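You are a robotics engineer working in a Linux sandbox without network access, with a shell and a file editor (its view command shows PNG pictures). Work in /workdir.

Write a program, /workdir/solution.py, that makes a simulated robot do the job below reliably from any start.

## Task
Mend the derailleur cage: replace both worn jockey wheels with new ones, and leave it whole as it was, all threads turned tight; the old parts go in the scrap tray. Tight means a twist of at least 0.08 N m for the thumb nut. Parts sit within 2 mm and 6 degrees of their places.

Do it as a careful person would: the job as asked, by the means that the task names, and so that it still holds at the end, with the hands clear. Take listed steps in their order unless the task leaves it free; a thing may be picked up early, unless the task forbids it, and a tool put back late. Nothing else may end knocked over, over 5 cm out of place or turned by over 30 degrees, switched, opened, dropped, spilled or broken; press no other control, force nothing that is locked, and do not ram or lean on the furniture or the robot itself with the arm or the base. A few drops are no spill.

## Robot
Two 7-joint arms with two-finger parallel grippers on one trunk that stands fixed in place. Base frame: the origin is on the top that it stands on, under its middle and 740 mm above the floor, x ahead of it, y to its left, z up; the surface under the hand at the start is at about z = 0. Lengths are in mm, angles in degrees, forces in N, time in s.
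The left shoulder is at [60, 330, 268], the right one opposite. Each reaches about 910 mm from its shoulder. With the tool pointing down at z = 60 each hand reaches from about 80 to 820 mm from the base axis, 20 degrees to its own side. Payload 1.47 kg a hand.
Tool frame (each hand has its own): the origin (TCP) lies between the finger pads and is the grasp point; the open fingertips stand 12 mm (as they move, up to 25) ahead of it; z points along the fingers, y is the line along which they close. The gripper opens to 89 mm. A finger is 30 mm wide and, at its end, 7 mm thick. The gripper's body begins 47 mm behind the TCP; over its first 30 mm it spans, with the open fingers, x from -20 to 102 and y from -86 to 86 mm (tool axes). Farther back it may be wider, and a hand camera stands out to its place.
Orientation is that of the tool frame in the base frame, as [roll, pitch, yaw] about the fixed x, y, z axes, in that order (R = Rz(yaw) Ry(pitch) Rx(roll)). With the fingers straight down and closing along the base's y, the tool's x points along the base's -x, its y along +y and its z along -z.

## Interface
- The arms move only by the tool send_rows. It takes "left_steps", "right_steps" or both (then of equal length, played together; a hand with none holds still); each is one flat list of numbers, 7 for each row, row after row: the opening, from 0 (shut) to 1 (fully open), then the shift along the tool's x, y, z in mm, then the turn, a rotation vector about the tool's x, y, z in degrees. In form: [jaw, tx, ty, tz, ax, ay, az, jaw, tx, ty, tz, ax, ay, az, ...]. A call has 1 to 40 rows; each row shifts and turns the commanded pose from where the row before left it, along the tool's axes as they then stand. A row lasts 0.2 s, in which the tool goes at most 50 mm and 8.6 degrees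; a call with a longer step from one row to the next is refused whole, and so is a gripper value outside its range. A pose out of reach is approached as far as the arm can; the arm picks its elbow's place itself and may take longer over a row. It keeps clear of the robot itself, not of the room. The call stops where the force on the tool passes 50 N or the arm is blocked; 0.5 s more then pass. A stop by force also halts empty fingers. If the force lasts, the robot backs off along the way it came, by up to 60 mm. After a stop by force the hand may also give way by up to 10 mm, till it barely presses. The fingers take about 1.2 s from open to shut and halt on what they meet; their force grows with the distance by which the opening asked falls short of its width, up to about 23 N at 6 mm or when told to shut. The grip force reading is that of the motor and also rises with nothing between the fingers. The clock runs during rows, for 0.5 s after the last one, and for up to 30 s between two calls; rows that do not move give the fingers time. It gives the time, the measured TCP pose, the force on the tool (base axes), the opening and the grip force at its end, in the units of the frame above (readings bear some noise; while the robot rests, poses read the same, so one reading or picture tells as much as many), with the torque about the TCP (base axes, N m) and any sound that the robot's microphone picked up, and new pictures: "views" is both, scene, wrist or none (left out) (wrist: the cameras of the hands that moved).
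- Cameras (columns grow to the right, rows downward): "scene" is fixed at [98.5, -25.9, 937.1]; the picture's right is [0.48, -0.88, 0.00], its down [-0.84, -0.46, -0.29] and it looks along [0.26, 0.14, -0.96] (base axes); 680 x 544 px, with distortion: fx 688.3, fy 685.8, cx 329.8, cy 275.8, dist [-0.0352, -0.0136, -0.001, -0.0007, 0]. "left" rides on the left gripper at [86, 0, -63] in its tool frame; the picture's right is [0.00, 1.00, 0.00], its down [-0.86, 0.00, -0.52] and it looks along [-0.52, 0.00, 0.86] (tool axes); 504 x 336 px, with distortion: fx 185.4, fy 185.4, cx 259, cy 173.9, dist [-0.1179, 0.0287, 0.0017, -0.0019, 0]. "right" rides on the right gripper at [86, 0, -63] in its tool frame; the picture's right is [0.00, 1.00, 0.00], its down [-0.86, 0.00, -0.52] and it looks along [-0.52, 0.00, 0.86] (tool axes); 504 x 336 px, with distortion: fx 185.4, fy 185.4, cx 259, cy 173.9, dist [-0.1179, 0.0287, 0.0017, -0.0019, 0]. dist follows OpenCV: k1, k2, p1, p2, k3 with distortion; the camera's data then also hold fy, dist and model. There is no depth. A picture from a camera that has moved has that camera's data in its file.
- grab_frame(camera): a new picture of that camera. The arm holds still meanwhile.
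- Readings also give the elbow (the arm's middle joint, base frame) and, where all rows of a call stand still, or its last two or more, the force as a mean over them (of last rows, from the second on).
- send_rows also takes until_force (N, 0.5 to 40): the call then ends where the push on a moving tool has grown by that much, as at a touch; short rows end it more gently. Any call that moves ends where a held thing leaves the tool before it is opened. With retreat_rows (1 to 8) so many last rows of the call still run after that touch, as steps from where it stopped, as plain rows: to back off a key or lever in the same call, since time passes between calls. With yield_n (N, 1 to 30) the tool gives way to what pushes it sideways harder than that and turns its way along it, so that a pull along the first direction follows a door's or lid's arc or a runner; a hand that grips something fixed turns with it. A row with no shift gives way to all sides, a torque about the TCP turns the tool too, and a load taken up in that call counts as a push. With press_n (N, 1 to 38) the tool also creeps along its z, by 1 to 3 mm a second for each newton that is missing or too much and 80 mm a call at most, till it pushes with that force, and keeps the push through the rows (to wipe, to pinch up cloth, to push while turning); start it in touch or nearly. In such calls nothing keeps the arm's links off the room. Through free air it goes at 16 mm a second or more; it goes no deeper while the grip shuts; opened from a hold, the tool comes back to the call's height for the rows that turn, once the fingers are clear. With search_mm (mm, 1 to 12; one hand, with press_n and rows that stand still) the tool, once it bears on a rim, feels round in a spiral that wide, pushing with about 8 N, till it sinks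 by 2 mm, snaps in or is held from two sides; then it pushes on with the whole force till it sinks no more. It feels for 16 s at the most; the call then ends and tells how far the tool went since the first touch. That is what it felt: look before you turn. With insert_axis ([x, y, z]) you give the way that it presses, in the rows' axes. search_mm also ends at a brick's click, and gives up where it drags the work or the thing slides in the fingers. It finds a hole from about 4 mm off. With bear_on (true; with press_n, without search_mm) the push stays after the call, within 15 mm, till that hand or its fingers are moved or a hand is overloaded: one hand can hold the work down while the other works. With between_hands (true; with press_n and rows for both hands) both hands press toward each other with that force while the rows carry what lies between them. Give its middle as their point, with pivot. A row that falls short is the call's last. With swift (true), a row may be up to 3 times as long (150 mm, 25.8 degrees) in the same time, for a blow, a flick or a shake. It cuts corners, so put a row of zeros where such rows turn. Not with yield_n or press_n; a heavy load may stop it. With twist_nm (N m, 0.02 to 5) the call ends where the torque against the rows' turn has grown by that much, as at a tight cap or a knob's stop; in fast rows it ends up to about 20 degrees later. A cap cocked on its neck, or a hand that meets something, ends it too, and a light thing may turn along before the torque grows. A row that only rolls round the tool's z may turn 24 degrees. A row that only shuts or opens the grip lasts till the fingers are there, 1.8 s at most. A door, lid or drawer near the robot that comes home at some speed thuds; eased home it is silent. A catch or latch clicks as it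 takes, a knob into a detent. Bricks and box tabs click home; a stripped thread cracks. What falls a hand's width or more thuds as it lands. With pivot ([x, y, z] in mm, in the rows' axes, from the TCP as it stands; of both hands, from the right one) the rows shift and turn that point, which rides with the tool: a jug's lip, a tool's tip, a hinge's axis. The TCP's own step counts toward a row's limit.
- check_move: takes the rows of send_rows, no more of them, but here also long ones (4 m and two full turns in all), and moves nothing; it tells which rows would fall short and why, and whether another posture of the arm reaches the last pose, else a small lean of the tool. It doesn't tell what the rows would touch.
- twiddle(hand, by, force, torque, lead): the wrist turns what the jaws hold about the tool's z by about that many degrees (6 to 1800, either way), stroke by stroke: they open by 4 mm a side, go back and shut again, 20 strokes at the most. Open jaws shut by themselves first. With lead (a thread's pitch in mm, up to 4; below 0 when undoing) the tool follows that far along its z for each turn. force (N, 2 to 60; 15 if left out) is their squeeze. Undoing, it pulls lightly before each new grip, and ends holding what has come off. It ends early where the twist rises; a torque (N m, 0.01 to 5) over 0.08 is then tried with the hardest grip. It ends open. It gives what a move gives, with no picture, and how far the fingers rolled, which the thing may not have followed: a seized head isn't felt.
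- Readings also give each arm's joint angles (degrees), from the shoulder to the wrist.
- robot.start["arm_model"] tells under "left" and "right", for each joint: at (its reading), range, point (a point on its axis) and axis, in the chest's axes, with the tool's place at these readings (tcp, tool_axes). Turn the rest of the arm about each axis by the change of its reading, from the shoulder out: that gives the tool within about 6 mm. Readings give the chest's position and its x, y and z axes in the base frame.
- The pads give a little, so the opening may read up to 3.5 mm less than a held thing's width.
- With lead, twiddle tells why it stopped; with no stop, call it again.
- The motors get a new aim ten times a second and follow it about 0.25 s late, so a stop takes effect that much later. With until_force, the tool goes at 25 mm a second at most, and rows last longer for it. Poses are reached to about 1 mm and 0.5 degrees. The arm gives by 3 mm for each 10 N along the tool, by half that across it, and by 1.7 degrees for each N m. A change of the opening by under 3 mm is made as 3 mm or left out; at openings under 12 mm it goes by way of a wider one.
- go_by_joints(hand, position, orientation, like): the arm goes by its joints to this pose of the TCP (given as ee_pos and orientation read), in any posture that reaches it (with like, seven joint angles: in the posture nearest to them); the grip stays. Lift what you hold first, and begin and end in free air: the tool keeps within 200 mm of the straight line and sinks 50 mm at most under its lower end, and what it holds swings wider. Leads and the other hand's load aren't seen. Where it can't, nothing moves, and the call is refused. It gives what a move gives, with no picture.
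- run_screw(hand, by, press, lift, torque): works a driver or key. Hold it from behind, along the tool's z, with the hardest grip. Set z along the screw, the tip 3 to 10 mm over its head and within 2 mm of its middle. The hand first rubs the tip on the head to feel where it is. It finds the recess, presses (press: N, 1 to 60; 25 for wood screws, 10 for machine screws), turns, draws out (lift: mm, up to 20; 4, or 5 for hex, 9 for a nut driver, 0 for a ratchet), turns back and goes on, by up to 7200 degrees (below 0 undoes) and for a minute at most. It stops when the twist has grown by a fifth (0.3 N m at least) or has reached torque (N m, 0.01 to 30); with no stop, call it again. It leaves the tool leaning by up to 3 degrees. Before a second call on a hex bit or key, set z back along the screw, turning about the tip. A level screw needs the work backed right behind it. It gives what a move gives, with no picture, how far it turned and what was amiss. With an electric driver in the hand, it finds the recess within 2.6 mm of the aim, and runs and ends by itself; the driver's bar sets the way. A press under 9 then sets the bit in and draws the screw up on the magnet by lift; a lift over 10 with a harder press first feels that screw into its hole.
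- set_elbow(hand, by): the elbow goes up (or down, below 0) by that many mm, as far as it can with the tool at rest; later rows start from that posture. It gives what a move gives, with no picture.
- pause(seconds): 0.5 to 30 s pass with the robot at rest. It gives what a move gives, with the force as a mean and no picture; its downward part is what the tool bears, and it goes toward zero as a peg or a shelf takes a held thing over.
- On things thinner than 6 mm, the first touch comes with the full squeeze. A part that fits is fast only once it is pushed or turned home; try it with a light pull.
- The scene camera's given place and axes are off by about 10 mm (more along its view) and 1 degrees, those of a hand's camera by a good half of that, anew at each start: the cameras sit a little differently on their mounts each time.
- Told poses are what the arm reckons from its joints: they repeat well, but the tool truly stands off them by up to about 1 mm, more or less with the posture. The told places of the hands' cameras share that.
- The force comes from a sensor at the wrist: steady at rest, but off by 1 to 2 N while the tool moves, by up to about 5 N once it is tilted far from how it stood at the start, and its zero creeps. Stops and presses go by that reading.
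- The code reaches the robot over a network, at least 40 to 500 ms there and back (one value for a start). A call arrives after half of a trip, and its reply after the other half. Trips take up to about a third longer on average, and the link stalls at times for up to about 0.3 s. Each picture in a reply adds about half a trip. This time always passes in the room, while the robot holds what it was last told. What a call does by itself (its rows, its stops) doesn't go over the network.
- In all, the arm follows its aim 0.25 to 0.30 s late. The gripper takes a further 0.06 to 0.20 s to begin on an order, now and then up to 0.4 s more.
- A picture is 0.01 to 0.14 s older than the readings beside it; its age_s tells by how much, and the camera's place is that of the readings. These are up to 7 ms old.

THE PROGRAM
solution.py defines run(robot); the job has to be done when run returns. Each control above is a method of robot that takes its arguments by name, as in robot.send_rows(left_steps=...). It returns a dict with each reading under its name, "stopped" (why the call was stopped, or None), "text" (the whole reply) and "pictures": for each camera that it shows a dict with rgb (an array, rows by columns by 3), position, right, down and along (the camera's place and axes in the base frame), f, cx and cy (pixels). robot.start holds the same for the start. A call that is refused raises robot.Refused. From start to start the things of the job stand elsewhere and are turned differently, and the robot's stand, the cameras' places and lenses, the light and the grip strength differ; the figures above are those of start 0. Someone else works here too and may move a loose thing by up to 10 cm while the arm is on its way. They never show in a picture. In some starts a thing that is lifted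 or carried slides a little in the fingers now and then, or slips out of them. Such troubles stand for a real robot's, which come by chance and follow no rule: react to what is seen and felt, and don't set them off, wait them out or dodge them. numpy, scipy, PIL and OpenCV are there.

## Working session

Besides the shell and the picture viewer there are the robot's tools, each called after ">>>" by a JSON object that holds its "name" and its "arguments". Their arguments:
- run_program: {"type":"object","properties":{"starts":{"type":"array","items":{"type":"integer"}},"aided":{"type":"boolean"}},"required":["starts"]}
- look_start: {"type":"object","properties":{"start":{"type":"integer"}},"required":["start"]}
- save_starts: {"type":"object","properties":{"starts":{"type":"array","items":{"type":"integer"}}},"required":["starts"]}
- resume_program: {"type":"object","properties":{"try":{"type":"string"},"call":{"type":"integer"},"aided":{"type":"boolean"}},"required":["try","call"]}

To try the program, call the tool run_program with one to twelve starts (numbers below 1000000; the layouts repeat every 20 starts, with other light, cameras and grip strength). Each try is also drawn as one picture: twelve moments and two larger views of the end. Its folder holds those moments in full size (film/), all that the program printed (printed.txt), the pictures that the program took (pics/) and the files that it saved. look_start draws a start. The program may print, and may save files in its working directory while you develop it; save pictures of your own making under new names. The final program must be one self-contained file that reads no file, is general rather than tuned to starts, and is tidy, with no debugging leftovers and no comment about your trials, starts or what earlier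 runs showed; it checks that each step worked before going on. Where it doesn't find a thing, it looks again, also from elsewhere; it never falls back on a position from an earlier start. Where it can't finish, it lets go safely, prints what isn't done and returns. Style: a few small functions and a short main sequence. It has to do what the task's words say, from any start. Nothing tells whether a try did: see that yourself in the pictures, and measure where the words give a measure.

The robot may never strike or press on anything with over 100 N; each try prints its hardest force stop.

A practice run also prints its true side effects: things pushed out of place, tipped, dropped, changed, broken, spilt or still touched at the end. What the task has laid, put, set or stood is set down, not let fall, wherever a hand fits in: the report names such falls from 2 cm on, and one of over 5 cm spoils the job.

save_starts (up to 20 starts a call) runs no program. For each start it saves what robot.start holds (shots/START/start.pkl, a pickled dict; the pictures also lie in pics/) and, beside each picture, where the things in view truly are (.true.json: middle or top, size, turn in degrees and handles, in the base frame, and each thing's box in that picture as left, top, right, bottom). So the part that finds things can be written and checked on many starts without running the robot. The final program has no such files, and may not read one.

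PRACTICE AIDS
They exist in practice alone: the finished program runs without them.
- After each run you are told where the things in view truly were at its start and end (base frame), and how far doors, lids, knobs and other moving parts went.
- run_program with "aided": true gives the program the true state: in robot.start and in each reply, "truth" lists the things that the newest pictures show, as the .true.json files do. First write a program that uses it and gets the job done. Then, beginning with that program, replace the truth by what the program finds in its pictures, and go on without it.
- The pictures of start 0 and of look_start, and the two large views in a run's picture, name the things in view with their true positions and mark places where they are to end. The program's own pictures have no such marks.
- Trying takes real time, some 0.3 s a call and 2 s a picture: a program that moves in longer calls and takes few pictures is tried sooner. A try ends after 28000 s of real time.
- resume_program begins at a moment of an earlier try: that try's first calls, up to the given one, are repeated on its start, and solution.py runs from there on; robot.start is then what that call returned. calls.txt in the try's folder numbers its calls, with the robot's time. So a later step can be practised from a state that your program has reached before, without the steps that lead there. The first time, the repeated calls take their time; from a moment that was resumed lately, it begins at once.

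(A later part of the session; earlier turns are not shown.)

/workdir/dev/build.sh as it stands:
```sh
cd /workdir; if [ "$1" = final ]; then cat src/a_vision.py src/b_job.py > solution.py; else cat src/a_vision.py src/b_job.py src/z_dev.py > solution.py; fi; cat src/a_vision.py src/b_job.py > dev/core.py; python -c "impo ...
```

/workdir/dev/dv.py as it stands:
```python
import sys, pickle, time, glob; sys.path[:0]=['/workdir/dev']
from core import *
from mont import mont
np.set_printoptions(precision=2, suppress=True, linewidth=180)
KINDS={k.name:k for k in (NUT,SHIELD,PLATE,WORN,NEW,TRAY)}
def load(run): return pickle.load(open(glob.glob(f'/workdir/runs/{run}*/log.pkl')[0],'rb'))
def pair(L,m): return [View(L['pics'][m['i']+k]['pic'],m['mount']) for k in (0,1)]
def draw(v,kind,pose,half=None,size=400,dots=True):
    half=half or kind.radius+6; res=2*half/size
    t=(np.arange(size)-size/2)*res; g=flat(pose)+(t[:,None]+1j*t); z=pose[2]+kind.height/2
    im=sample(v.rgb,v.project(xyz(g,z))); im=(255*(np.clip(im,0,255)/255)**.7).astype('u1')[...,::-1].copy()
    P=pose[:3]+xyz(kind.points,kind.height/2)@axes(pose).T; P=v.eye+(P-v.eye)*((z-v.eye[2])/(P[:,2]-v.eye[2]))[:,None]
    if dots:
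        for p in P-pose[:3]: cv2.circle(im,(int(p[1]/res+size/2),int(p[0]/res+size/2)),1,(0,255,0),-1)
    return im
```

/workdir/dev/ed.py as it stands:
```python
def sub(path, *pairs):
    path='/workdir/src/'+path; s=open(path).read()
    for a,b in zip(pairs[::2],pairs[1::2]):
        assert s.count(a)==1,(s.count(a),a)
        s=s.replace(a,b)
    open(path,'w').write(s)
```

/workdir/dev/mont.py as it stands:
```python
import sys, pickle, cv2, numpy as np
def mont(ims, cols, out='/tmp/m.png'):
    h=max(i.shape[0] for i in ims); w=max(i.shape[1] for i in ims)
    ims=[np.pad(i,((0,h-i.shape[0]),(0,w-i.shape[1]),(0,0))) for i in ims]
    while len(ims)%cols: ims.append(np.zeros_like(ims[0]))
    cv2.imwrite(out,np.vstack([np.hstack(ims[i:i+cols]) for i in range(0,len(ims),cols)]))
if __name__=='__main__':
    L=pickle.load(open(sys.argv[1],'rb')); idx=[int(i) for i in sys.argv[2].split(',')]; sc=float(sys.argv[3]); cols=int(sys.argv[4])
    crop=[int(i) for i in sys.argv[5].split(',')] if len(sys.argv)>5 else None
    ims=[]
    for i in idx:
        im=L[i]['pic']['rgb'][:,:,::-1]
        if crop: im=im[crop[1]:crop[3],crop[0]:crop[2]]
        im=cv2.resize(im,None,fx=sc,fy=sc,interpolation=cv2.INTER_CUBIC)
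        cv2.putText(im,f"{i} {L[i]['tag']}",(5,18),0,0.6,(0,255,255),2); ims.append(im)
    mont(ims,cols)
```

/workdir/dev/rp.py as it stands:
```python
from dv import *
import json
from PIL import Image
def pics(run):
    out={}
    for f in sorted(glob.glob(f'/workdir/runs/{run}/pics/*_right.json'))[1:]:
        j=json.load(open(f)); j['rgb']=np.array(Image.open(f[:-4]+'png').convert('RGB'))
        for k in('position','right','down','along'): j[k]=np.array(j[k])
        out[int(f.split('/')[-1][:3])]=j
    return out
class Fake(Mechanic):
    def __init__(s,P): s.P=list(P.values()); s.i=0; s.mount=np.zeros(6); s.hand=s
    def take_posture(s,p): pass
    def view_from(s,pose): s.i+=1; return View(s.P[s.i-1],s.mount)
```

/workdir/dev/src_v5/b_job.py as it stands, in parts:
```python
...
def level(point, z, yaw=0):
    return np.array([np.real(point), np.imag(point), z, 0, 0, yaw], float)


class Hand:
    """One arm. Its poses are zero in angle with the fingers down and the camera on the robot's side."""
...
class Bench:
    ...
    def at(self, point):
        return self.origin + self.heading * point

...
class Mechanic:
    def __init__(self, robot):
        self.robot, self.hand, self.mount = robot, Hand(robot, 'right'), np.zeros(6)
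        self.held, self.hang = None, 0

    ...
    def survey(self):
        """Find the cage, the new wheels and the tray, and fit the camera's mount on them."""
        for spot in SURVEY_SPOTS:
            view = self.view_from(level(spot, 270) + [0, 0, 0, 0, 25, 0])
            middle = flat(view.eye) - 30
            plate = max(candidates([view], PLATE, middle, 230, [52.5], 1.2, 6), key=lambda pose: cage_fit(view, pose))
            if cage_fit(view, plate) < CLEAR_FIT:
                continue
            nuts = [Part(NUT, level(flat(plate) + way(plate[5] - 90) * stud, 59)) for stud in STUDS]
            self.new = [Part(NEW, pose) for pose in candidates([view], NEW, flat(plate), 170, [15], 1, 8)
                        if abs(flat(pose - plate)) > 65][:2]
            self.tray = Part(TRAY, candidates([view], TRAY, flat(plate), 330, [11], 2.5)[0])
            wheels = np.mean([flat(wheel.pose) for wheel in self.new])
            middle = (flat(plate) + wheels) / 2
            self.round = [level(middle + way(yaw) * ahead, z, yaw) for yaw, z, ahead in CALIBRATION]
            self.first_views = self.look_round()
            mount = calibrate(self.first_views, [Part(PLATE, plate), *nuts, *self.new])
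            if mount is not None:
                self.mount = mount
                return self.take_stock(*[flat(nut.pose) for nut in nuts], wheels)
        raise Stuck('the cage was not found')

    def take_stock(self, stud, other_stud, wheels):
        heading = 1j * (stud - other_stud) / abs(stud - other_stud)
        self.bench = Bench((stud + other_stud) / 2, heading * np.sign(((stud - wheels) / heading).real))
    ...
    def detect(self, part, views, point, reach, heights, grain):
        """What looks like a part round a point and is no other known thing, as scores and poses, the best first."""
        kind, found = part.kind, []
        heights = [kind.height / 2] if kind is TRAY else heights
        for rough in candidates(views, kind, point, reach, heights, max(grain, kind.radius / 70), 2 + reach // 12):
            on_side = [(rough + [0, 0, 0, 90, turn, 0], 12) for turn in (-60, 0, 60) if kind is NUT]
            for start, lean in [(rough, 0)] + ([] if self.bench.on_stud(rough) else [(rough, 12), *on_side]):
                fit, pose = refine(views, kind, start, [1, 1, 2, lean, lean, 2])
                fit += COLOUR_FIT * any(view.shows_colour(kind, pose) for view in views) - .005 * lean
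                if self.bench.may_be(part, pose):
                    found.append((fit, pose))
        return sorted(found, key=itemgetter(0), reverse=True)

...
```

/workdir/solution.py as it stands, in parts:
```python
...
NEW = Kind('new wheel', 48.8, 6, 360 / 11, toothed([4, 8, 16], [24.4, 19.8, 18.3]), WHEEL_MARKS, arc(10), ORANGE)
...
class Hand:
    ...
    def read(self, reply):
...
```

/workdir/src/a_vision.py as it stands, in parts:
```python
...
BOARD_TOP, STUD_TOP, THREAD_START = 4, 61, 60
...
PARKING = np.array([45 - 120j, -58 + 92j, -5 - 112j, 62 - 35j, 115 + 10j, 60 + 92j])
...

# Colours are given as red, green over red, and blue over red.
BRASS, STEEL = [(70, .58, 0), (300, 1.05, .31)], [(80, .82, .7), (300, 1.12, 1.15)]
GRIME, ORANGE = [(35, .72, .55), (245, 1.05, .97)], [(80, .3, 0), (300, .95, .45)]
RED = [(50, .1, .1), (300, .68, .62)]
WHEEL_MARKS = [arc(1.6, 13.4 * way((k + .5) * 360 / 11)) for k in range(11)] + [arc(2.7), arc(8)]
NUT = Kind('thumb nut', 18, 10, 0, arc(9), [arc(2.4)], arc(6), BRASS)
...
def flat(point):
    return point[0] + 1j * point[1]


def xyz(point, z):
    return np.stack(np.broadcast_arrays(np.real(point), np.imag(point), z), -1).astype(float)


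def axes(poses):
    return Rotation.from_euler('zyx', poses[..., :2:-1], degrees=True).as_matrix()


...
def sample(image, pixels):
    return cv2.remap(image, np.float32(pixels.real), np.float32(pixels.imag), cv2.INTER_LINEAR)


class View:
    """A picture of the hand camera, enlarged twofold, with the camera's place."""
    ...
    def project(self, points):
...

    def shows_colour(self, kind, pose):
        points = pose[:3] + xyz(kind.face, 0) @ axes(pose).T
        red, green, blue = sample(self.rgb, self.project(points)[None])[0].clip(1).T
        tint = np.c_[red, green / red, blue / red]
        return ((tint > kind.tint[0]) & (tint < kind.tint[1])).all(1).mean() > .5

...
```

```bash
cd /workdir/dev; python - <<'E'
import ed
ed.sub('a_vision.py',
"""# Colours are given as red, green over red, and blue over red.
BRASS, STEEL = [(70, .58, 0), (300, 1.05, .31)], [(80, .82, .7), (300, 1.12, 1.15)]
GRIME, ORANGE = [(35, .72, .55), (245, 1.05, .97)], [(80, .3, 0), (300, .95, .45)]
RED = [(50, .1, .1), (300, .68, .62)]
""","""# Colours are given as red, green over red, and blue over red, in a light that shows the board as BOARD_RGB.
BOARD_RGB = 42, 55, 64
BRASS, STEEL = [(70, .58, 0), (999, 1.05, .33)], [(80, .82, .7), (999, 1.12, 1.1)]
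GRIME, ORANGE = [(35, .72, .55), (200, 1.05, .97)], [(70, .3, 0), (999, .95, .45)]
RED = [(35, .1, .1), (999, .68, .62)]
""",
"""    def shows_colour(self, kind, pose):
        points = pose[:3] + xyz(kind.face, 0) @ axes(pose).T
        red, green, blue = sample(self.rgb, self.project(points)[None])[0].clip(1).T
""","""    def colours(self, points):
        return sample(self.rgb, self.project(points)[None])[0].clip(1)

    def shows_colour(self, kind, pose, balance):
        red, green, blue = (balance * self.colours(pose[:3] + xyz(kind.face, 0) @ axes(pose).T)).T
""")
ed.sub('b_job.py',
"view.shows_colour(kind, pose) for","view.shows_colour(kind, pose, self.balance) for",
"""                self.mount = mount
                return self.take_stock(*[flat(nut.pose) for nut in nuts], wheels)
""","""                self.take_stock(*[flat(nut.pose) for nut in nuts], wheels)
                board = [view.colours(xyz(self.bench.at(PARKING), BOARD_TOP)) for view in self.first_views]
                self.mount, self.balance = mount, BOARD_RGB / np.median(board, (0, 1))
                return
""",
"and fit the camera's mount on them.","and learn the camera's mount and colour balance on them.",
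"""        self.robot, self.hand, self.mount = robot, Hand(robot, 'right'), np.zeros(6)
""","""        self.robot, self.hand = robot, Hand(robot, 'right')
        self.mount, self.balance = np.zeros(6), np.ones(3)
""")
E
bash build.sh final; awk 'length>120{print FILENAME": "FNR": "length}' ../solution.py
cat > t29.py <<'E'
from rp import *
P=pics('049_start301'); job=Fake(P); job.survey(); print(job.balance); K=list(P)
job.nuts[0].pose=level(375-60j,9); job.nuts[1].pose=level(271+152j,9); job.plate.pose=level(440-29j,13.5,90)
for i in (21,23):
    vs=[View(P[k],job.mount) for k in K[i:i+2]]; part=job.shields[0]; g=part.pose
    print(job.detect(part,vs,flat(g),15,g[2]+np.arange(-9,10,3),.5)[0])
R=pickle.load(open('/tmp/col.pkl','rb')); import collections; W=collections.defaultdict(list)
for run,board,_,out in R:
    for f,n,cs in out:
        k=KINDS[n]; sh=[]
        for c in cs:
            r,g,b=(c*BOARD_RGB/board).T; T=np.c_[r,g/r,b/r]; sh.append(((T>k.tint[0])&(T<k.tint[1])).all(1).mean())
        W[n].append((round(max(sh),2),round(float(f),2),run[-4:]))
for n,v in W.items(): print(n,len(v),[(float(a),b,c) for a,b,c in sorted(v)[:5]],'lowest fit',min(x[1] for x in v))
E
python t29.py
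```

```text
[0.98 1.21 1.32]
(np.float64(0.8155674602287328), array([332.28,  25.06,  48.24,  -0.  ,   0.  ,  -0.89]))
(np.float64(0.8724073421038292), array([331.54,  25.14,  49.37,  -0.  ,  -0.  ,  -4.52]))
thumb nut 364 [(1.0, 0.5, 't203'), (1.0, 0.52, 't302'), (1.0, 0.54, 't319'), (1.0, 0.56, 't223'), (1.0, 0.56, 't223')] lowest fit 0.5
cage plate 180 [(0.88, 0.68, 't319'), (0.88, 0.7, 't319'), (0.88, 0.71, 't315'), (0.88, 0.73, 't315'), (0.88, 0.74, 't228')] lowest fit 0.64
bearing shield 316 [(1.0, 0.47, '1036'), (1.0, 0.49, '1036'), (1.0, 0.49, 't213'), (1.0, 0.49, 't216'), (1.0, 0.49, 't228')] lowest fit 0.47
worn wheel 270 [(0.98, 0.51, 't320'), (1.0, 0.51, 't302'), (1.0, 0.52, '1088'), (1.0, 0.55, '1019'), (1.0, 0.56, '1019')] lowest fit 0.51
scrap tray 240 [(1.0, 0.66, 't319'), (1.0, 0.67, 't319'), (1.0, 0.68, 't228'), (1.0, 0.68, 't319'), (1.0, 0.68, 't319')] lowest fit 0.66
new wheel 213 [(0.2, 0.59, 't217'), (0.28, 0.53, 't203'), (0.28, 0.54, 't211'), (0.28, 0.55, 't318'), (0.28, 0.56, '1052')] lowest fit 0.47
```

```bash
cd /workdir/dev; python - <<'E'
from dv import *
R=pickle.load(open('/tmp/col.pkl','rb')); k=NEW; low=[]; ok=[]
for run,board,_,out in R:
    prev=[]
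    for f,n,cs in out:
        if n=='new wheel':
            sh=max(((T>k.tint[0])&(T<k.tint[1])).all(1).mean() for T in [(lambda r,g,b:np.c_[r,g/r,b/r])(*(c*BOARD_RGB/board).T) for c in cs])
            (low if sh<.8 else ok).append((prev[-1],sh))
        prev.append(n)
print(len(low),{p for p,_ in low},len(ok),min(s for _,s in ok))
E
cd ..; md5sum solution.py; cp solution.py dev/final_v5.py; rm -rf dev/src_v6; cp -r src dev/src_v6
```

```text
35 {'bearing shield'} 178 0.875
7cf7743efb6a7065367467c504e5a1a0  solution.py
```

>>> {"name": "run_program", "arguments": {"starts": [301,401,402,403,404,406,407,408,409,411,416,417]}}

```text
start 301: the program ran to its end; ended at 1402 s after 380 calls; force stops 0; side effects: none; picture: runs/050_start301/film.png
truly, at the start (base frame, mm): new jockey wheel middle [238.0, 105.0, 15.0], turned -90.0 degrees; new jockey wheel middle [238.0, 20.0, 15.0], turned -90.0 degrees; cage plate middle [330.0, 60.0, 52.0], turned -90.0 degrees; thumb nut middle [330.0, 95.0, 59.0], turned -90.0 degrees; thumb nut middle [330.0, 25.0, 59.0], turned -90.0 degrees; worn jockey wheel middle [330.0, 95.0, 44.0], turned -90.0 degrees; worn jockey wheel middle [330.0, 25.0, 44.0], turned -90.0 degrees; scrap tray top [295.0, -168.0, 3.0], turned -90.0 degrees; scrap tray middle [295.0, -168.0, 11.0], turned -90.0 degrees; side lens middle [310.0, -285.0, 15.0], turned -90.0 degrees; leaflet middle [633.0, -1.0, 133.0], turned -89.0 degrees; lamp lens middle [405.0, -325.0, 15.0], turned -90.0 degrees; side lens middle [310.0, -335.0, 15.0], turned -90.0 degrees; circuit board middle [222.0, -332.0, 18.0], turned -90.0 degrees; sixteen-tooth cog middle [168.0, 460.0, 21.0], turned -90.0 degrees; seventeen-tooth cog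 middle [235.0, 562.0, 21.0], turned -90.0 degrees
truly, at the end (base frame, mm): new jockey wheel middle [330.0, 95.0, 44.0], turned -91.0 degrees; new jockey wheel middle [330.0, 25.0, 44.0], turned -90.0 degrees; cage plate middle [330.0, 60.0, 52.0], turned -90.0 degrees; thumb nut middle [330.0, 95.0, 59.0], turned -129.0 degrees; thumb nut middle [330.0, 25.0, 59.0], turned -123.0 degrees; worn jockey wheel middle [325.0, -168.0, 7.0], turned -1.0 degrees; worn jockey wheel middle [264.0, -168.0, 7.0], turned 0.0 degrees; scrap tray top [295.0, -168.0, 3.0], turned -90.0 degrees; scrap tray middle [295.0, -168.0, 11.0], turned -90.0 degrees; side lens middle [310.0, -285.0, 15.0], turned -90.0 degrees; lamp lens middle [405.0, -325.0, 15.0], turned -90.0 degrees; side lens middle [310.0, -335.0, 15.0], turned -90.0 degrees; circuit board middle [222.0, -332.0, 18.0], turned -90.0 degrees; leaflet middle [633.0, -1.0, 133.0], turned -89.0 degrees; mirror cup middle [222.0, -425.0, 9.0], turned -90.0 degrees; lamp shell middle [330.0, -460.0, 12.0], turned -90.0 degrees
The cage is mended.

start 401: the program ran to its end; ended at 1328 s after 374 calls; force stops 0; side effects: none; picture: runs/050_start401/film.png
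truly, at the start (base frame, mm): new jockey wheel middle [238.0, 105.0, 15.0], turned -90.0 degrees; new jockey wheel middle [238.0, 20.0, 15.0], turned -90.0 degrees; cage plate middle [330.0, 60.0, 52.0], turned -90.0 degrees; thumb nut middle [330.0, 95.0, 59.0], turned -90.0 degrees; thumb nut middle [330.0, 25.0, 59.0], turned -90.0 degrees; worn jockey wheel middle [330.0, 95.0, 44.0], turned -90.0 degrees; worn jockey wheel middle [330.0, 25.0, 44.0], turned -90.0 degrees; scrap tray top [295.0, -168.0, 3.0], turned -90.0 degrees; scrap tray middle [295.0, -168.0, 11.0], turned -90.0 degrees; side lens middle [310.0, -285.0, 15.0], turned -90.0 degrees; lamp lens middle [405.0, -325.0, 15.0], turned -90.0 degrees; side lens middle [310.0, -335.0, 15.0], turned -90.0 degrees; leaflet middle [633.0, -1.0, 133.0], turned -89.0 degrees; circuit board middle [222.0, -332.0, 18.0], turned -90.0 degrees; sixteen-tooth cog middle [168.0, 460.0, 21.0], turned -90.0 degrees
truly, at the end (base frame, mm): new jockey wheel middle [330.0, 95.0, 44.0], turned -90.0 degrees; new jockey wheel middle [330.0, 25.0, 44.0], turned -90.0 degrees; cage plate middle [330.0, 60.0, 52.0], turned -90.0 degrees; thumb nut middle [330.0, 95.0, 59.0], turned -121.0 degrees; thumb nut middle [330.0, 25.0, 59.0], turned -123.0 degrees; worn jockey wheel middle [326.0, -166.0, 7.0], turned 0.0 degrees; worn jockey wheel middle [267.0, -167.0, 7.0], turned 0.0 degrees; scrap tray top [295.0, -167.0, 3.0], turned -90.0 degrees; scrap tray middle [295.0, -167.0, 11.0], turned -90.0 degrees; side lens middle [310.0, -285.0, 15.0], turned -90.0 degrees; lamp lens middle [405.0, -325.0, 15.0], turned -90.0 degrees; side lens middle [310.0, -335.0, 15.0], turned -90.0 degrees; circuit board middle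 [222.0, -332.0, 18.0], turned -90.0 degrees; leaflet middle [633.0, -1.0, 133.0], turned -89.0 degrees; mirror cup middle [222.0, -425.0, 9.0], turned -90.0 degrees; lamp shell middle [330.0, -460.0, 12.0], turned -90.0 degrees
The cage is mended.

start 402: the program ran to its end; ended at 1395 s after 374 calls; force stops 0; side effects: none; picture: runs/050_start402/film.png
truly, at the start (base frame, mm): new jockey wheel middle [238.0, 205.0, 15.0], turned -90.0 degrees; new jockey wheel middle [238.0, 120.0, 15.0], turned -90.0 degrees; cage plate middle [330.0, 160.0, 52.0], turned -90.0 degrees; thumb nut middle [330.0, 195.0, 59.0], turned -90.0 degrees; thumb nut middle [330.0, 125.0, 59.0], turned -90.0 degrees; worn jockey wheel middle [330.0, 195.0, 44.0], turned -90.0 degrees; worn jockey wheel middle [330.0, 125.0, 44.0], turned -90.0 degrees; scrap tray top [295.0, -68.0, 3.0], turned -90.0 degrees; leaflet middle [625.0, 140.0, 133.0], turned -92.0 degrees; leaflet middle [399.0, 750.0, 133.0], turned -90.0 degrees; seventeen-tooth cog middle [235.0, 662.0, 21.0], turned -90.0 degrees; scrap tray middle [295.0, -68.0, 11.0], turned -90.0 degrees; lamp lens middle [405.0, -225.0, 15.0], turned -90.0 degrees; side lens middle [310.0, -185.0, 15.0], turned -90.0 degrees; side lens middle [310.0, -235.0, 15.0], turned -90.0 degrees; lockring middle [242.0, 750.0, 14.0], turned -90.0 degrees
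truly, at the end (base frame, mm): new jockey wheel middle [330.0, 195.0, 44.0], turned -90.0 degrees; new jockey wheel middle [330.0, 125.0, 44.0], turned -89.0 degrees; cage plate middle [330.0, 160.0, 52.0], turned -90.0 degrees; thumb nut middle [330.0, 195.0, 59.0], turned -106.0 degrees; thumb nut middle [330.0, 125.0, 59.0], turned -106.0 degrees; worn jockey wheel middle [327.0, -68.0, 7.0], turned 0.0 degrees; worn jockey wheel middle [264.0, -68.0, 7.0], turned -1.0 degrees; scrap tray top [295.0, -68.0, 3.0], turned -90.0 degrees; scrap tray middle [295.0, -68.0, 11.0], turned -90.0 degrees; side lens middle [310.0, -185.0, 15.0], turned -90.0 degrees; lamp lens middle [405.0, -225.0, 15.0], turned -90.0 degrees; side lens middle [310.0, -235.0, 15.0], turned -90.0 degrees; circuit board middle [222.0, -232.0, 18.0], turned -90.0 degrees; leaflet middle [625.0, 140.0, 133.0], turned -92.0 degrees; mirror cup middle [222.0, -325.0, 9.0], turned -90.0 degrees; lamp shell middle [330.0, -360.0, 12.0], turned -90.0 degrees
The cage is mended.

start 403: the program ran to its end; ended at 1311 s after 376 calls; force stops 0; side effects: none; picture: runs/050_start403/film.png
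truly, at the start (base frame, mm): new jockey wheel middle [188.0, 105.0, 15.0], turned -90.0 degrees; new jockey wheel middle [188.0, 20.0, 15.0], turned -90.0 degrees; cage plate middle [280.0, 60.0, 52.0], turned -90.0 degrees; thumb nut middle [280.0, 95.0, 59.0], turned -90.0 degrees; thumb nut middle [280.0, 25.0, 59.0], turned -90.0 degrees; worn jockey wheel middle [280.0, 95.0, 44.0], turned -90.0 degrees; worn jockey wheel middle [280.0, 25.0, 44.0], turned -90.0 degrees; scrap tray top [245.0, -168.0, 3.0], turned -90.0 degrees; leaflet middle [574.0, -3.0, 133.0], turned -93.0 degrees; scrap tray middle [245.0, -168.0, 11.0], turned -90.0 degrees; side lens middle [260.0, -285.0, 15.0], turned -90.0 degrees; lamp lens middle [355.0, -325.0, 15.0], turned -90.0 degrees; side lens middle [260.0, -335.0, 15.0], turned -90.0 degrees; circuit board middle [172.0, -332.0, 18.0], turned -90.0 degrees
truly, at the end (base frame, mm): new jockey wheel middle [280.0, 95.0, 44.0], turned -90.0 degrees; new jockey wheel middle [280.0, 25.0, 44.0], turned -90.0 degrees; cage plate middle [280.0, 60.0, 52.0], turned -90.0 degrees; thumb nut middle [280.0, 95.0, 59.0], turned -122.0 degrees; thumb nut middle [280.0, 25.0, 59.0], turned -121.0 degrees; worn jockey wheel middle [275.0, -166.0, 7.0], turned 2.0 degrees; worn jockey wheel middle [215.0, -166.0, 7.0], turned 0.0 degrees; scrap tray top [245.0, -167.0, 3.0], turned -90.0 degrees; scrap tray middle [245.0, -167.0, 11.0], turned -90.0 degrees; side lens middle [260.0, -285.0, 15.0], turned -90.0 degrees; lamp lens middle [355.0, -325.0, 15.0], turned -90.0 degrees; side lens middle [260.0, -335.0, 15.0], turned -90.0 degrees; circuit board middle [172.0, -332.0, 18.0], turned -90.0 degrees; leaflet middle [574.0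, -3.0, 133.0], turned -93.0 degrees; mirror cup middle [172.0, -425.0, 9.0], turned -90.0 degrees; lamp shell middle [280.0, -460.0, 12.0], turned -90.0 degrees
The cage is mended.

start 404: the program ran to its end; ended at 1470 s after 378 calls; force stops 0; side effects: none; picture: runs/050_start404/film.png
truly, at the start (base frame, mm): new jockey wheel middle [188.0, 105.0, 15.0], turned -90.0 degrees; new jockey wheel middle [188.0, 20.0, 15.0], turned -90.0 degrees; cage plate middle [280.0, 60.0, 52.0], turned -90.0 degrees; thumb nut middle [280.0, 95.0, 59.0], turned -90.0 degrees; thumb nut middle [280.0, 25.0, 59.0], turned -90.0 degrees; worn jockey wheel middle [280.0, 95.0, 44.0], turned -90.0 degrees; worn jockey wheel middle [280.0, 25.0, 44.0], turned -90.0 degrees; scrap tray top [245.0, -168.0, 3.0], turned -90.0 degrees; leaflet middle [569.0, 2.0, 133.0], turned -93.0 degrees; scrap tray middle [245.0, -168.0, 11.0], turned -90.0 degrees; side lens middle [260.0, -285.0, 15.0], turned -90.0 degrees; lamp lens middle [355.0, -325.0, 15.0], turned -90.0 degrees; side lens middle [260.0, -335.0, 15.0], turned -90.0 degrees
truly, at the end (base frame, mm): new jockey wheel middle [280.0, 95.0, 44.0], turned -90.0 degrees; new jockey wheel middle [280.0, 25.0, 44.0], turned -90.0 degrees; cage plate middle [280.0, 60.0, 52.0], turned -90.0 degrees; thumb nut middle [280.0, 95.0, 59.0], turned -112.0 degrees; thumb nut middle [280.0, 25.0, 59.0], turned -105.0 degrees; worn jockey wheel middle [274.0, -166.0, 7.0], turned 0.0 degrees; worn jockey wheel middle [216.0, -166.0, 7.0], turned 2.0 degrees; scrap tray top [245.0, -167.0, 3.0], turned -90.0 degrees; scrap tray middle [245.0, -167.0, 11.0], turned -90.0 degrees; side lens middle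 [260.0, -285.0, 15.0], turned -90.0 degrees; lamp lens middle [355.0, -325.0, 15.0], turned -90.0 degrees; side lens middle [260.0, -335.0, 15.0], turned -90.0 degrees; circuit board middle [172.0, -332.0, 18.0], turned -90.0 degrees; leaflet middle [569.0, 2.0, 133.0], turned -93.0 degrees; mirror cup middle [172.0, -425.0, 9.0], turned -90.0 degrees; lamp shell middle [280.0, -460.0, 12.0], turned -90.0 degrees
The cage is mended.

start 406: the program ran to its end; ended at 1270 s after 375 calls; force stops 0; side effects: none; picture: runs/050_start406/film.png
truly, at the start (base frame, mm): new jockey wheel middle [238.0, 155.0, 15.0], turned -90.0 degrees; new jockey wheel middle [238.0, 70.0, 15.0], turned -90.0 degrees; cage plate middle [330.0, 110.0, 52.0], turned -90.0 degrees; thumb nut middle [330.0, 145.0, 59.0], turned -90.0 degrees; thumb nut middle [330.0, 75.0, 59.0], turned -90.0 degrees; worn jockey wheel middle [330.0, 145.0, 44.0], turned -90.0 degrees; worn jockey wheel middle [330.0, 75.0, 44.0], turned -90.0 degrees; scrap tray top [295.0, -118.0, 3.0], turned -90.0 degrees; scrap tray middle [295.0, -118.0, 11.0], turned -90.0 degrees; leaflet middle [622.0, 71.0, 133.0], turned -91.0 degrees; side lens middle [310.0, -235.0, 15.0], turned -90.0 degrees; lamp lens middle [405.0, -275.0, 15.0], turned -90.0 degrees; leaflet middle [399.0, 700.0, 133.0], turned -90.0 degrees; side lens middle [310.0, -285.0, 15.0], turned -90.0 degrees; seventeen-tooth cog middle [235.0, 612.0, 21.0], turned -90.0 degrees; circuit board middle [222.0, -282.0, 18.0], turned -90.0 degrees
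truly, at the end (base frame, mm): new jockey wheel middle [330.0, 145.0, 44.0], turned -90.0 degrees; new jockey wheel middle [330.0, 75.0, 44.0], turned -90.0 degrees; cage plate middle [330.0, 110.0, 52.0], turned -90.0 degrees; thumb nut middle [330.0, 145.0, 59.0], turned -122.0 degrees; thumb nut middle [330.0, 75.0, 59.0], turned 86.0 degrees; worn jockey wheel middle [325.0, -119.0, 7.0], turned 0.0 degrees; worn jockey wheel middle [264.0, -118.0, 7.0], turned 0.0 degrees; scrap tray top [295.0, -118.0, 3.0], turned -90.0 degrees; scrap tray middle [295.0, -118.0, 11.0], turned -90.0 degrees; side lens middle [310.0, -235.0, 15.0], turned -90.0 degrees; lamp lens middle [405.0, -275.0, 15.0], turned -90.0 degrees; side lens middle [310.0, -285.0, 15.0], turned -90.0 degrees; circuit board middle [222.0, -282.0, 18.0], turned -90.0 degrees; leaflet middle [622.0, 71.0, 133.0], turned -91.0 degrees; mirror cup middle [222.0, -375.0, 9.0], turned -90.0 degrees; lamp shell middle [330.0, -410.0, 12.0], turned -90.0 degrees
The cage is mended.

start 407: the program ran to its end; ended at 1244 s after 374 calls; force stops 0; side effects: none; picture: runs/050_start407/film.png
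truly, at the start (base frame, mm): new jockey wheel middle [238.0, 205.0, 15.0], turned -90.0 degrees; new jockey wheel middle [238.0, 120.0, 15.0], turned -90.0 degrees; cage plate middle [330.0, 160.0, 52.0], turned -90.0 degrees; thumb nut middle [330.0, 195.0, 59.0], turned -90.0 degrees; thumb nut middle [330.0, 125.0, 59.0], turned -90.0 degrees; worn jockey wheel middle [330.0, 195.0, 44.0], turned -90.0 degrees; worn jockey wheel middle [330.0, 125.0, 44.0], turned -90.0 degrees; scrap tray top [295.0, -68.0, 3.0], turned -90.0 degrees; leaflet middle [623.0, 151.0, 133.0], turned -90.0 degrees; scrap tray middle [295.0, -68.0, 11.0], turned -90.0 degrees; sixteen-tooth cog middle [168.0, 560.0, 21.0], turned -90.0 degrees; side lens middle [310.0, -185.0, 15.0], turned -90.0 degrees; seventeen-tooth cog middle [235.0, 662.0, 21.0], turned -90.0 degrees; lamp lens middle [405.0, -225.0, 15.0], turned -90.0 degrees; leaflet middle [398.0, 750.0, 133.0], turned -90.0 degrees
truly, at the end (base frame, mm): new jockey wheel middle [330.0, 195.0, 44.0], turned -90.0 degrees; new jockey wheel middle [330.0, 125.0, 44.0], turned -91.0 degrees; cage plate middle [330.0, 160.0, 52.0], turned -90.0 degrees; thumb nut middle [330.0, 195.0, 59.0], turned -106.0 degrees; thumb nut middle [330.0, 125.0, 59.0], turned -80.0 degrees; worn jockey wheel middle [323.0, -68.0, 7.0], turned 0.0 degrees; worn jockey wheel middle [264.0, -69.0, 7.0], turned -2.0 degrees; scrap tray top [295.0, -68.0, 3.0], turned -90.0 degrees; scrap tray middle [295.0, -68.0, 11.0], turned -90.0 degrees; side lens middle [310.0, -185.0, 15.0], turned -90.0 degrees; lamp lens middle [405.0, -225.0, 15.0], turned -90.0 degrees; side lens middle [310.0, -235.0, 15.0], turned -90.0 degrees; circuit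 board middle [222.0, -232.0, 18.0], turned -90.0 degrees; leaflet middle [623.0, 151.0, 133.0], turned -90.0 degrees; mirror cup middle [222.0, -325.0, 9.0], turned -90.0 degrees; lamp shell middle [330.0, -360.0, 12.0], turned -90.0 degrees
The cage is mended.

start 408: the program ran to its end; ended at 1287 s after 373 calls; force stops 0; side effects: none; picture: runs/050_start408/film.png
truly, at the start (base frame, mm): new jockey wheel middle [238.0, 155.0, 15.0], turned -90.0 degrees; new jockey wheel middle [238.0, 69.0, 15.0], turned -95.0 degrees; cage plate middle [330.0, 110.0, 52.0], turned -90.0 degrees; thumb nut middle [330.0, 145.0, 59.0], turned -90.0 degrees; thumb nut middle [330.0, 75.0, 59.0], turned -90.0 degrees; worn jockey wheel middle [330.0, 145.0, 44.0], turned -90.0 degrees; worn jockey wheel middle [330.0, 75.0, 44.0], turned -90.0 degrees; scrap tray top [295.0, -118.0, 3.0], turned -90.0 degrees; scrap tray middle [295.0, -118.0, 11.0], turned -90.0 degrees; leaflet middle [614.0, 44.0, 133.0], turned -90.0 degrees; side lens middle [310.0, -235.0, 15.0], turned -90.0 degrees; lamp lens middle [405.0, -275.0, 15.0], turned -90.0 degrees; side lens middle [310.0, -285.0, 15.0], turned -90.0 degrees; circuit board middle [222.0, -282.0, 18.0], turned -90.0 degrees; sixteen-tooth cog middle [168.0, 510.0, 21.0], turned -90.0 degrees
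truly, at the end (base frame, mm): new jockey wheel middle [330.0, 145.0, 44.0], turned -90.0 degrees; new jockey wheel middle [330.0, 75.0, 44.0], turned -95.0 degrees; cage plate middle [330.0, 111.0, 52.0], turned -90.0 degrees; thumb nut middle [330.0, 145.0, 59.0], turned -123.0 degrees; thumb nut middle [330.0, 75.0, 59.0], turned -125.0 degrees; worn jockey wheel middle [325.0, -118.0, 7.0], turned 1.0 degrees; worn jockey wheel middle [265.0, -117.0, 7.0], turned 0.0 degrees; scrap tray top [295.0, -118.0, 3.0], turned -90.0 degrees; scrap tray middle [295.0, -118.0, 11.0], turned -90.0 degrees; side lens middle [310.0, -235.0, 15.0], turned -90.0 degrees; lamp lens middle [405.0, -275.0, 15.0], turned -90.0 degrees; side lens middle [310.0, -285.0, 15.0], turned -90.0 degrees; circuit board middle [222.0, -282.0, 18.0], turned -90.0 degrees; leaflet middle [614.0, 44.0, 133.0], turned -90.0 degrees; mirror cup middle [222.0, -375.0, 9.0], turned -90.0 degrees; lamp shell middle [330.0, -410.0, 12.0], turned -90.0 degrees
The cage is mended.

start 409: the program ran to its end; ended at 1275 s after 371 calls; force stops 0; side effects: none; picture: runs/050_start409/film.png
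truly, at the start (base frame, mm): new jockey wheel middle [238.0, 155.0, 15.0], turned -90.0 degrees; new jockey wheel middle [238.0, 70.0, 15.0], turned -90.0 degrees; cage plate middle [330.0, 110.0, 52.0], turned -90.0 degrees; thumb nut middle [330.0, 145.0, 59.0], turned -90.0 degrees; thumb nut middle [330.0, 75.0, 59.0], turned -90.0 degrees; worn jockey wheel middle [330.0, 145.0, 44.0], turned -90.0 degrees; worn jockey wheel middle [330.0, 75.0, 44.0], turned -90.0 degrees; scrap tray top [295.0, -118.0, 3.0], turned -90.0 degrees; scrap tray middle [295.0, -118.0, 11.0], turned -90.0 degrees; lamp lens middle [405.0, -275.0, 15.0], turned -90.0 degrees; leaflet middle [634.0, 175.0, 133.0], turned -90.0 degrees; side lens middle [310.0, -235.0, 15.0], turned -90.0 degrees; sixteen-tooth cog middle [168.0, 510.0, 21.0], turned -90.0 degrees; side lens middle [310.0, -285.0, 15.0], turned -90.0 degrees; leaflet middle [398.0, 700.0, 133.0], turned -90.0 degrees; seventeen-tooth cog middle [235.0, 612.0, 21.0], turned -90.0 degrees
truly, at the end (base frame, mm): new jockey wheel middle [330.0, 145.0, 44.0], turned -90.0 degrees; new jockey wheel middle [330.0, 75.0, 44.0], turned -90.0 degrees; cage plate middle [330.0, 110.0, 52.0], turned -90.0 degrees; thumb nut middle [330.0, 145.0, 59.0], turned -83.0 degrees; thumb nut middle [330.0, 75.0, 59.0], turned -81.0 degrees; worn jockey wheel middle [324.0, -116.0, 7.0], turned -2.0 degrees; worn jockey wheel middle [266.0, -118.0, 7.0], turned -1.0 degrees; scrap tray top [295.0, -118.0, 3.0], turned -90.0 degrees; scrap tray middle [295.0, -118.0, 11.0], turned -90.0 degrees; side lens middle [310.0, -235.0, 15.0], turned -90.0 degrees; lamp lens middle [405.0, -275.0, 15.0], turned -90.0 degrees; side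 lens middle [310.0, -285.0, 15.0], turned -90.0 degrees; circuit board middle [222.0, -282.0, 18.0], turned -90.0 degrees; mirror cup middle [222.0, -375.0, 9.0], turned -90.0 degrees; lamp shell middle [330.0, -410.0, 12.0], turned -90.0 degrees; leaflet middle [634.0, 175.0, 133.0], turned -90.0 degrees
The cage is mended.

start 411: the program ran to its end; ended at 1302 s after 376 calls; force stops 0; side effects: none; picture: runs/050_start411/film.png
truly, at the start (base frame, mm): new jockey wheel middle [238.0, 155.0, 15.0], turned -90.0 degrees; new jockey wheel middle [238.0, 70.0, 15.0], turned -90.0 degrees; cage plate middle [330.0, 110.0, 52.0], turned -90.0 degrees; thumb nut middle [330.0, 145.0, 59.0], turned -90.0 degrees; thumb nut middle [330.0, 75.0, 59.0], turned -90.0 degrees; worn jockey wheel middle [330.0, 145.0, 44.0], turned -90.0 degrees; worn jockey wheel middle [330.0, 75.0, 44.0], turned -90.0 degrees; scrap tray top [295.0, -118.0, 3.0], turned -90.0 degrees; leaflet middle [618.0, 75.0, 133.0], turned -91.0 degrees; scrap tray middle [295.0, -118.0, 11.0], turned -90.0 degrees; lamp lens middle [405.0, -275.0, 15.0], turned -90.0 degrees; side lens middle [310.0, -235.0, 15.0], turned -90.0 degrees; leaflet middle [399.0, 700.0, 133.0], turned -90.0 degrees; seventeen-tooth cog middle [235.0, 612.0, 21.0], turned -90.0 degrees; side lens middle [310.0, -285.0, 15.0], turned -90.0 degrees
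truly, at the end (base frame, mm): new jockey wheel middle [330.0, 145.0, 44.0], turned -90.0 degrees; new jockey wheel middle [330.0, 75.0, 44.0], turned -90.0 degrees; cage plate middle [330.0, 110.0, 52.0], turned -90.0 degrees; thumb nut middle [330.0, 145.0, 59.0], turned -104.0 degrees; thumb nut middle [330.0, 75.0, 59.0], turned -101.0 degrees; worn jockey wheel middle [323.0, -118.0, 7.0], turned -10.0 degrees; worn jockey wheel middle [265.0, -117.0, 7.0], turned 0.0 degrees; scrap tray top [295.0, -118.0, 3.0], turned -90.0 degrees; scrap tray middle [295.0, -118.0, 11.0], turned -90.0 degrees; side lens middle [310.0, -235.0, 15.0], turned -90.0 degrees; lamp lens middle [405.0, -275.0, 15.0], turned -90.0 degrees; side lens middle [310.0, -285.0, 15.0], turned -90.0 degrees; circuit board middle [222.0, -282.0, 18.0], turned -90.0 degrees; leaflet middle [618.0, 75.0, 133.0], turned -91.0 degrees; mirror cup middle [222.0, -375.0, 9.0], turned -90.0 degrees; lamp shell middle [330.0, -410.0, 12.0], turned -90.0 degrees
The cage is mended.

start 416: the program ran to its end; ended at 1355 s after 374 calls; force stops 0; side effects: none; picture: runs/050_start416/film.png
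truly, at the start (base frame, mm): new jockey wheel middle [238.0, 155.0, 15.0], turned -90.0 degrees; new jockey wheel middle [238.0, 70.0, 15.0], turned -90.0 degrees; cage plate middle [330.0, 110.0, 52.0], turned -90.0 degrees; thumb nut middle [330.0, 145.0, 59.0], turned -90.0 degrees; thumb nut middle [330.0, 75.0, 59.0], turned -90.0 degrees; worn jockey wheel middle [330.0, 145.0, 44.0], turned -90.0 degrees; worn jockey wheel middle [330.0, 75.0, 44.0], turned -90.0 degrees; scrap tray top [295.0, -118.0, 3.0], turned -90.0 degrees; scrap tray middle [295.0, -118.0, 11.0], turned -90.0 degrees; leaflet middle [616.0, 45.0, 133.0], turned -89.0 degrees; side lens middle [310.0, -235.0, 15.0], turned -90.0 degrees; leaflet middle [398.0, 700.0, 133.0], turned -90.0 degrees; lamp lens middle [405.0, -275.0, 15.0], turned -90.0 degrees; side lens middle [310.0, -285.0, 15.0], turned -90.0 degrees; circuit board middle [222.0, -282.0, 18.0], turned -90.0 degrees
truly, at the end (base frame, mm): new jockey wheel middle [330.0, 145.0, 44.0], turned -90.0 degrees; new jockey wheel middle [330.0, 75.0, 44.0], turned -90.0 degrees; cage plate middle [330.0, 110.0, 52.0], turned -90.0 degrees; thumb nut middle [330.0, 145.0, 59.0], turned -122.0 degrees; thumb nut middle [330.0, 75.0, 59.0], turned -123.0 degrees; worn jockey wheel middle [324.0, -118.0, 7.0], turned 0.0 degrees; worn jockey wheel middle [263.0, -118.0, 7.0], turned 0.0 degrees; scrap tray top [295.0, -118.0, 3.0], turned -90.0 degrees; scrap tray middle [295.0, -118.0, 11.0], turned -90.0 degrees; side lens middle [310.0, -235.0, 15.0], turned -90.0 degrees; lamp lens middle [405.0, -275.0, 15.0], turned -90.0 degrees; side lens middle [310.0, -285.0, 15.0], turned -90.0 degrees; circuit board middle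 [222.0, -282.0, 18.0], turned -90.0 degrees; leaflet middle [616.0, 45.0, 133.0], turned -89.0 degrees; mirror cup middle [222.0, -375.0, 9.0], turned -90.0 degrees; lamp shell middle [330.0, -410.0, 12.0], turned -90.0 degrees
The cage is mended.

start 417: the program ran to its end; ended at 1387 s after 372 calls; force stops 0; side effects: none; picture: runs/050_start417/film.png
truly, at the start (base frame, mm): new jockey wheel middle [238.0, 155.0, 15.0], turned -90.0 degrees; new jockey wheel middle [238.0, 70.0, 15.0], turned -90.0 degrees; cage plate middle [330.0, 110.0, 52.0], turned -90.0 degrees; thumb nut middle [330.0, 145.0, 59.0], turned -90.0 degrees; thumb nut middle [330.0, 75.0, 59.0], turned -90.0 degrees; worn jockey wheel middle [330.0, 145.0, 44.0], turned -90.0 degrees; worn jockey wheel middle [330.0, 75.0, 44.0], turned -90.0 degrees; scrap tray top [295.0, -118.0, 3.0], turned -90.0 degrees; leaflet middle [622.0, 95.0, 133.0], turned -89.0 degrees; scrap tray middle [295.0, -118.0, 11.0], turned -90.0 degrees; lamp lens middle [405.0, -275.0, 15.0], turned -90.0 degrees; side lens middle [310.0, -235.0, 15.0], turned -90.0 degrees; side lens middle [310.0, -285.0, 15.0], turned -90.0 degrees; leaflet middle [589.0, -410.0, 133.0], turned -90.0 degrees; circuit board middle [222.0, -282.0, 18.0], turned -90.0 degrees; lamp shell middle [330.0, -410.0, 12.0], turned -90.0 degrees
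truly, at the end (base frame, mm): new jockey wheel middle [330.0, 145.0, 44.0], turned -90.0 degrees; new jockey wheel middle [330.0, 75.0, 44.0], turned -90.0 degrees; cage plate middle [330.0, 110.0, 52.0], turned -90.0 degrees; thumb nut middle [330.0, 145.0, 59.0], turned -122.0 degrees; thumb nut middle [330.0, 75.0, 59.0], turned -123.0 degrees; worn jockey wheel middle [323.0, -118.0, 7.0], turned -1.0 degrees; worn jockey wheel middle [265.0, -117.0, 7.0], turned -1.0 degrees; scrap tray top [295.0, -118.0, 3.0], turned -90.0 degrees; scrap tray middle [295.0, -118.0, 11.0], turned -90.0 degrees; side lens middle [310.0, -235.0, 15.0], turned -90.0 degrees; lamp lens middle [405.0, -275.0, 15.0], turned -90.0 degrees; side lens middle [310.0, -285.0, 15.0], turned -90.0 degrees; circuit board middle [222.0, -282.0, 18.0], turned -90.0 degrees; leaflet middle [622.0, 95.0, 133.0], turned -89.0 degrees; mirror cup middle [222.0, -375.0, 9.0], turned -90.0 degrees; lamp shell middle [330.0, -410.0, 12.0], turned -90.0 degrees
The cage is mended.
```

```bash
cd /workdir && md5sum solution.py dev/final_v5.py && wc -l solution.py && python -c "import ast;ast.parse(open('solution.py').read());print('ok')" && grep -nE "open\(|truth|pickle|imwrite|np\.save|\.load" solution.py; ls runs | tail -14; ls runs/050_start417; for d in runs/050_start*; do echo "== $d"; tail -n 3 $d/printed.txt; done
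```

```text
7cf7743efb6a7065367467c504e5a1a0  solution.py
7cf7743efb6a7065367467c504e5a1a0  dev/final_v5.py
789 solution.py
ok
049_start319
049_start320
050_start301
050_start401
050_start402
050_start403
050_start404
050_start406
050_start407
050_start408
050_start409
050_start411
050_start416
050_start417
calls.txt
film
film.png
pics
printed.txt
solution.py
== runs/050_start301
The cage is mended.
== runs/050_start401
The cage is mended.
== runs/050_start402
The cage is mended.
== runs/050_start403
The cage is mended.
== runs/050_start404
The cage is mended.
== runs/050_start406
The cage is mended.
== runs/050_start407
The cage is mended.
== runs/050_start408
The cage is mended.
== runs/050_start409
The cage is mended.
== runs/050_start411
The cage is mended.
== runs/050_start416
The cage is mended.
== runs/050_start417
The cage is mended.
```

View /workdir/runs/050_start417/film.png

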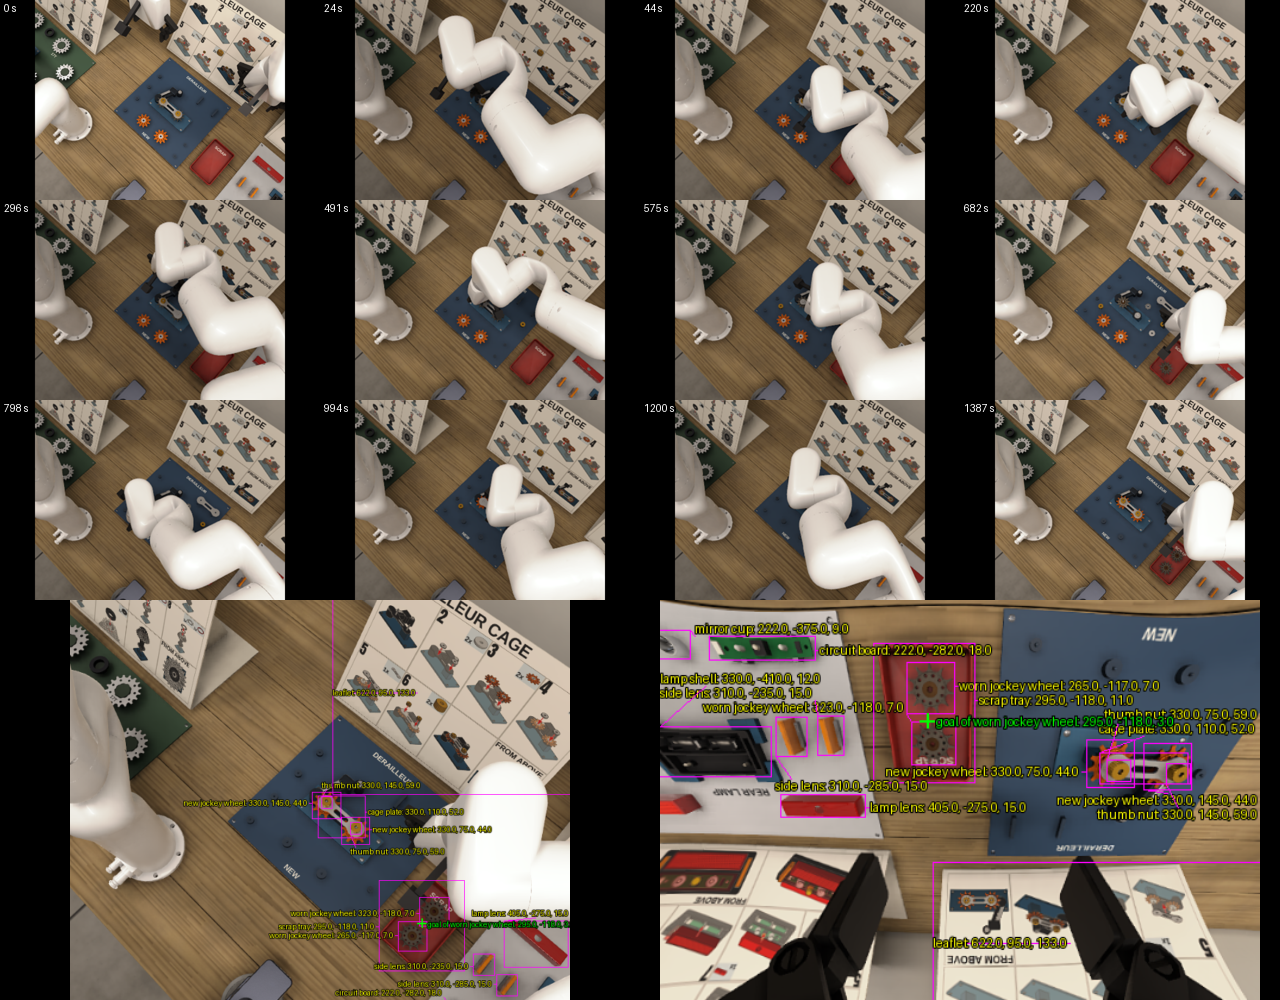

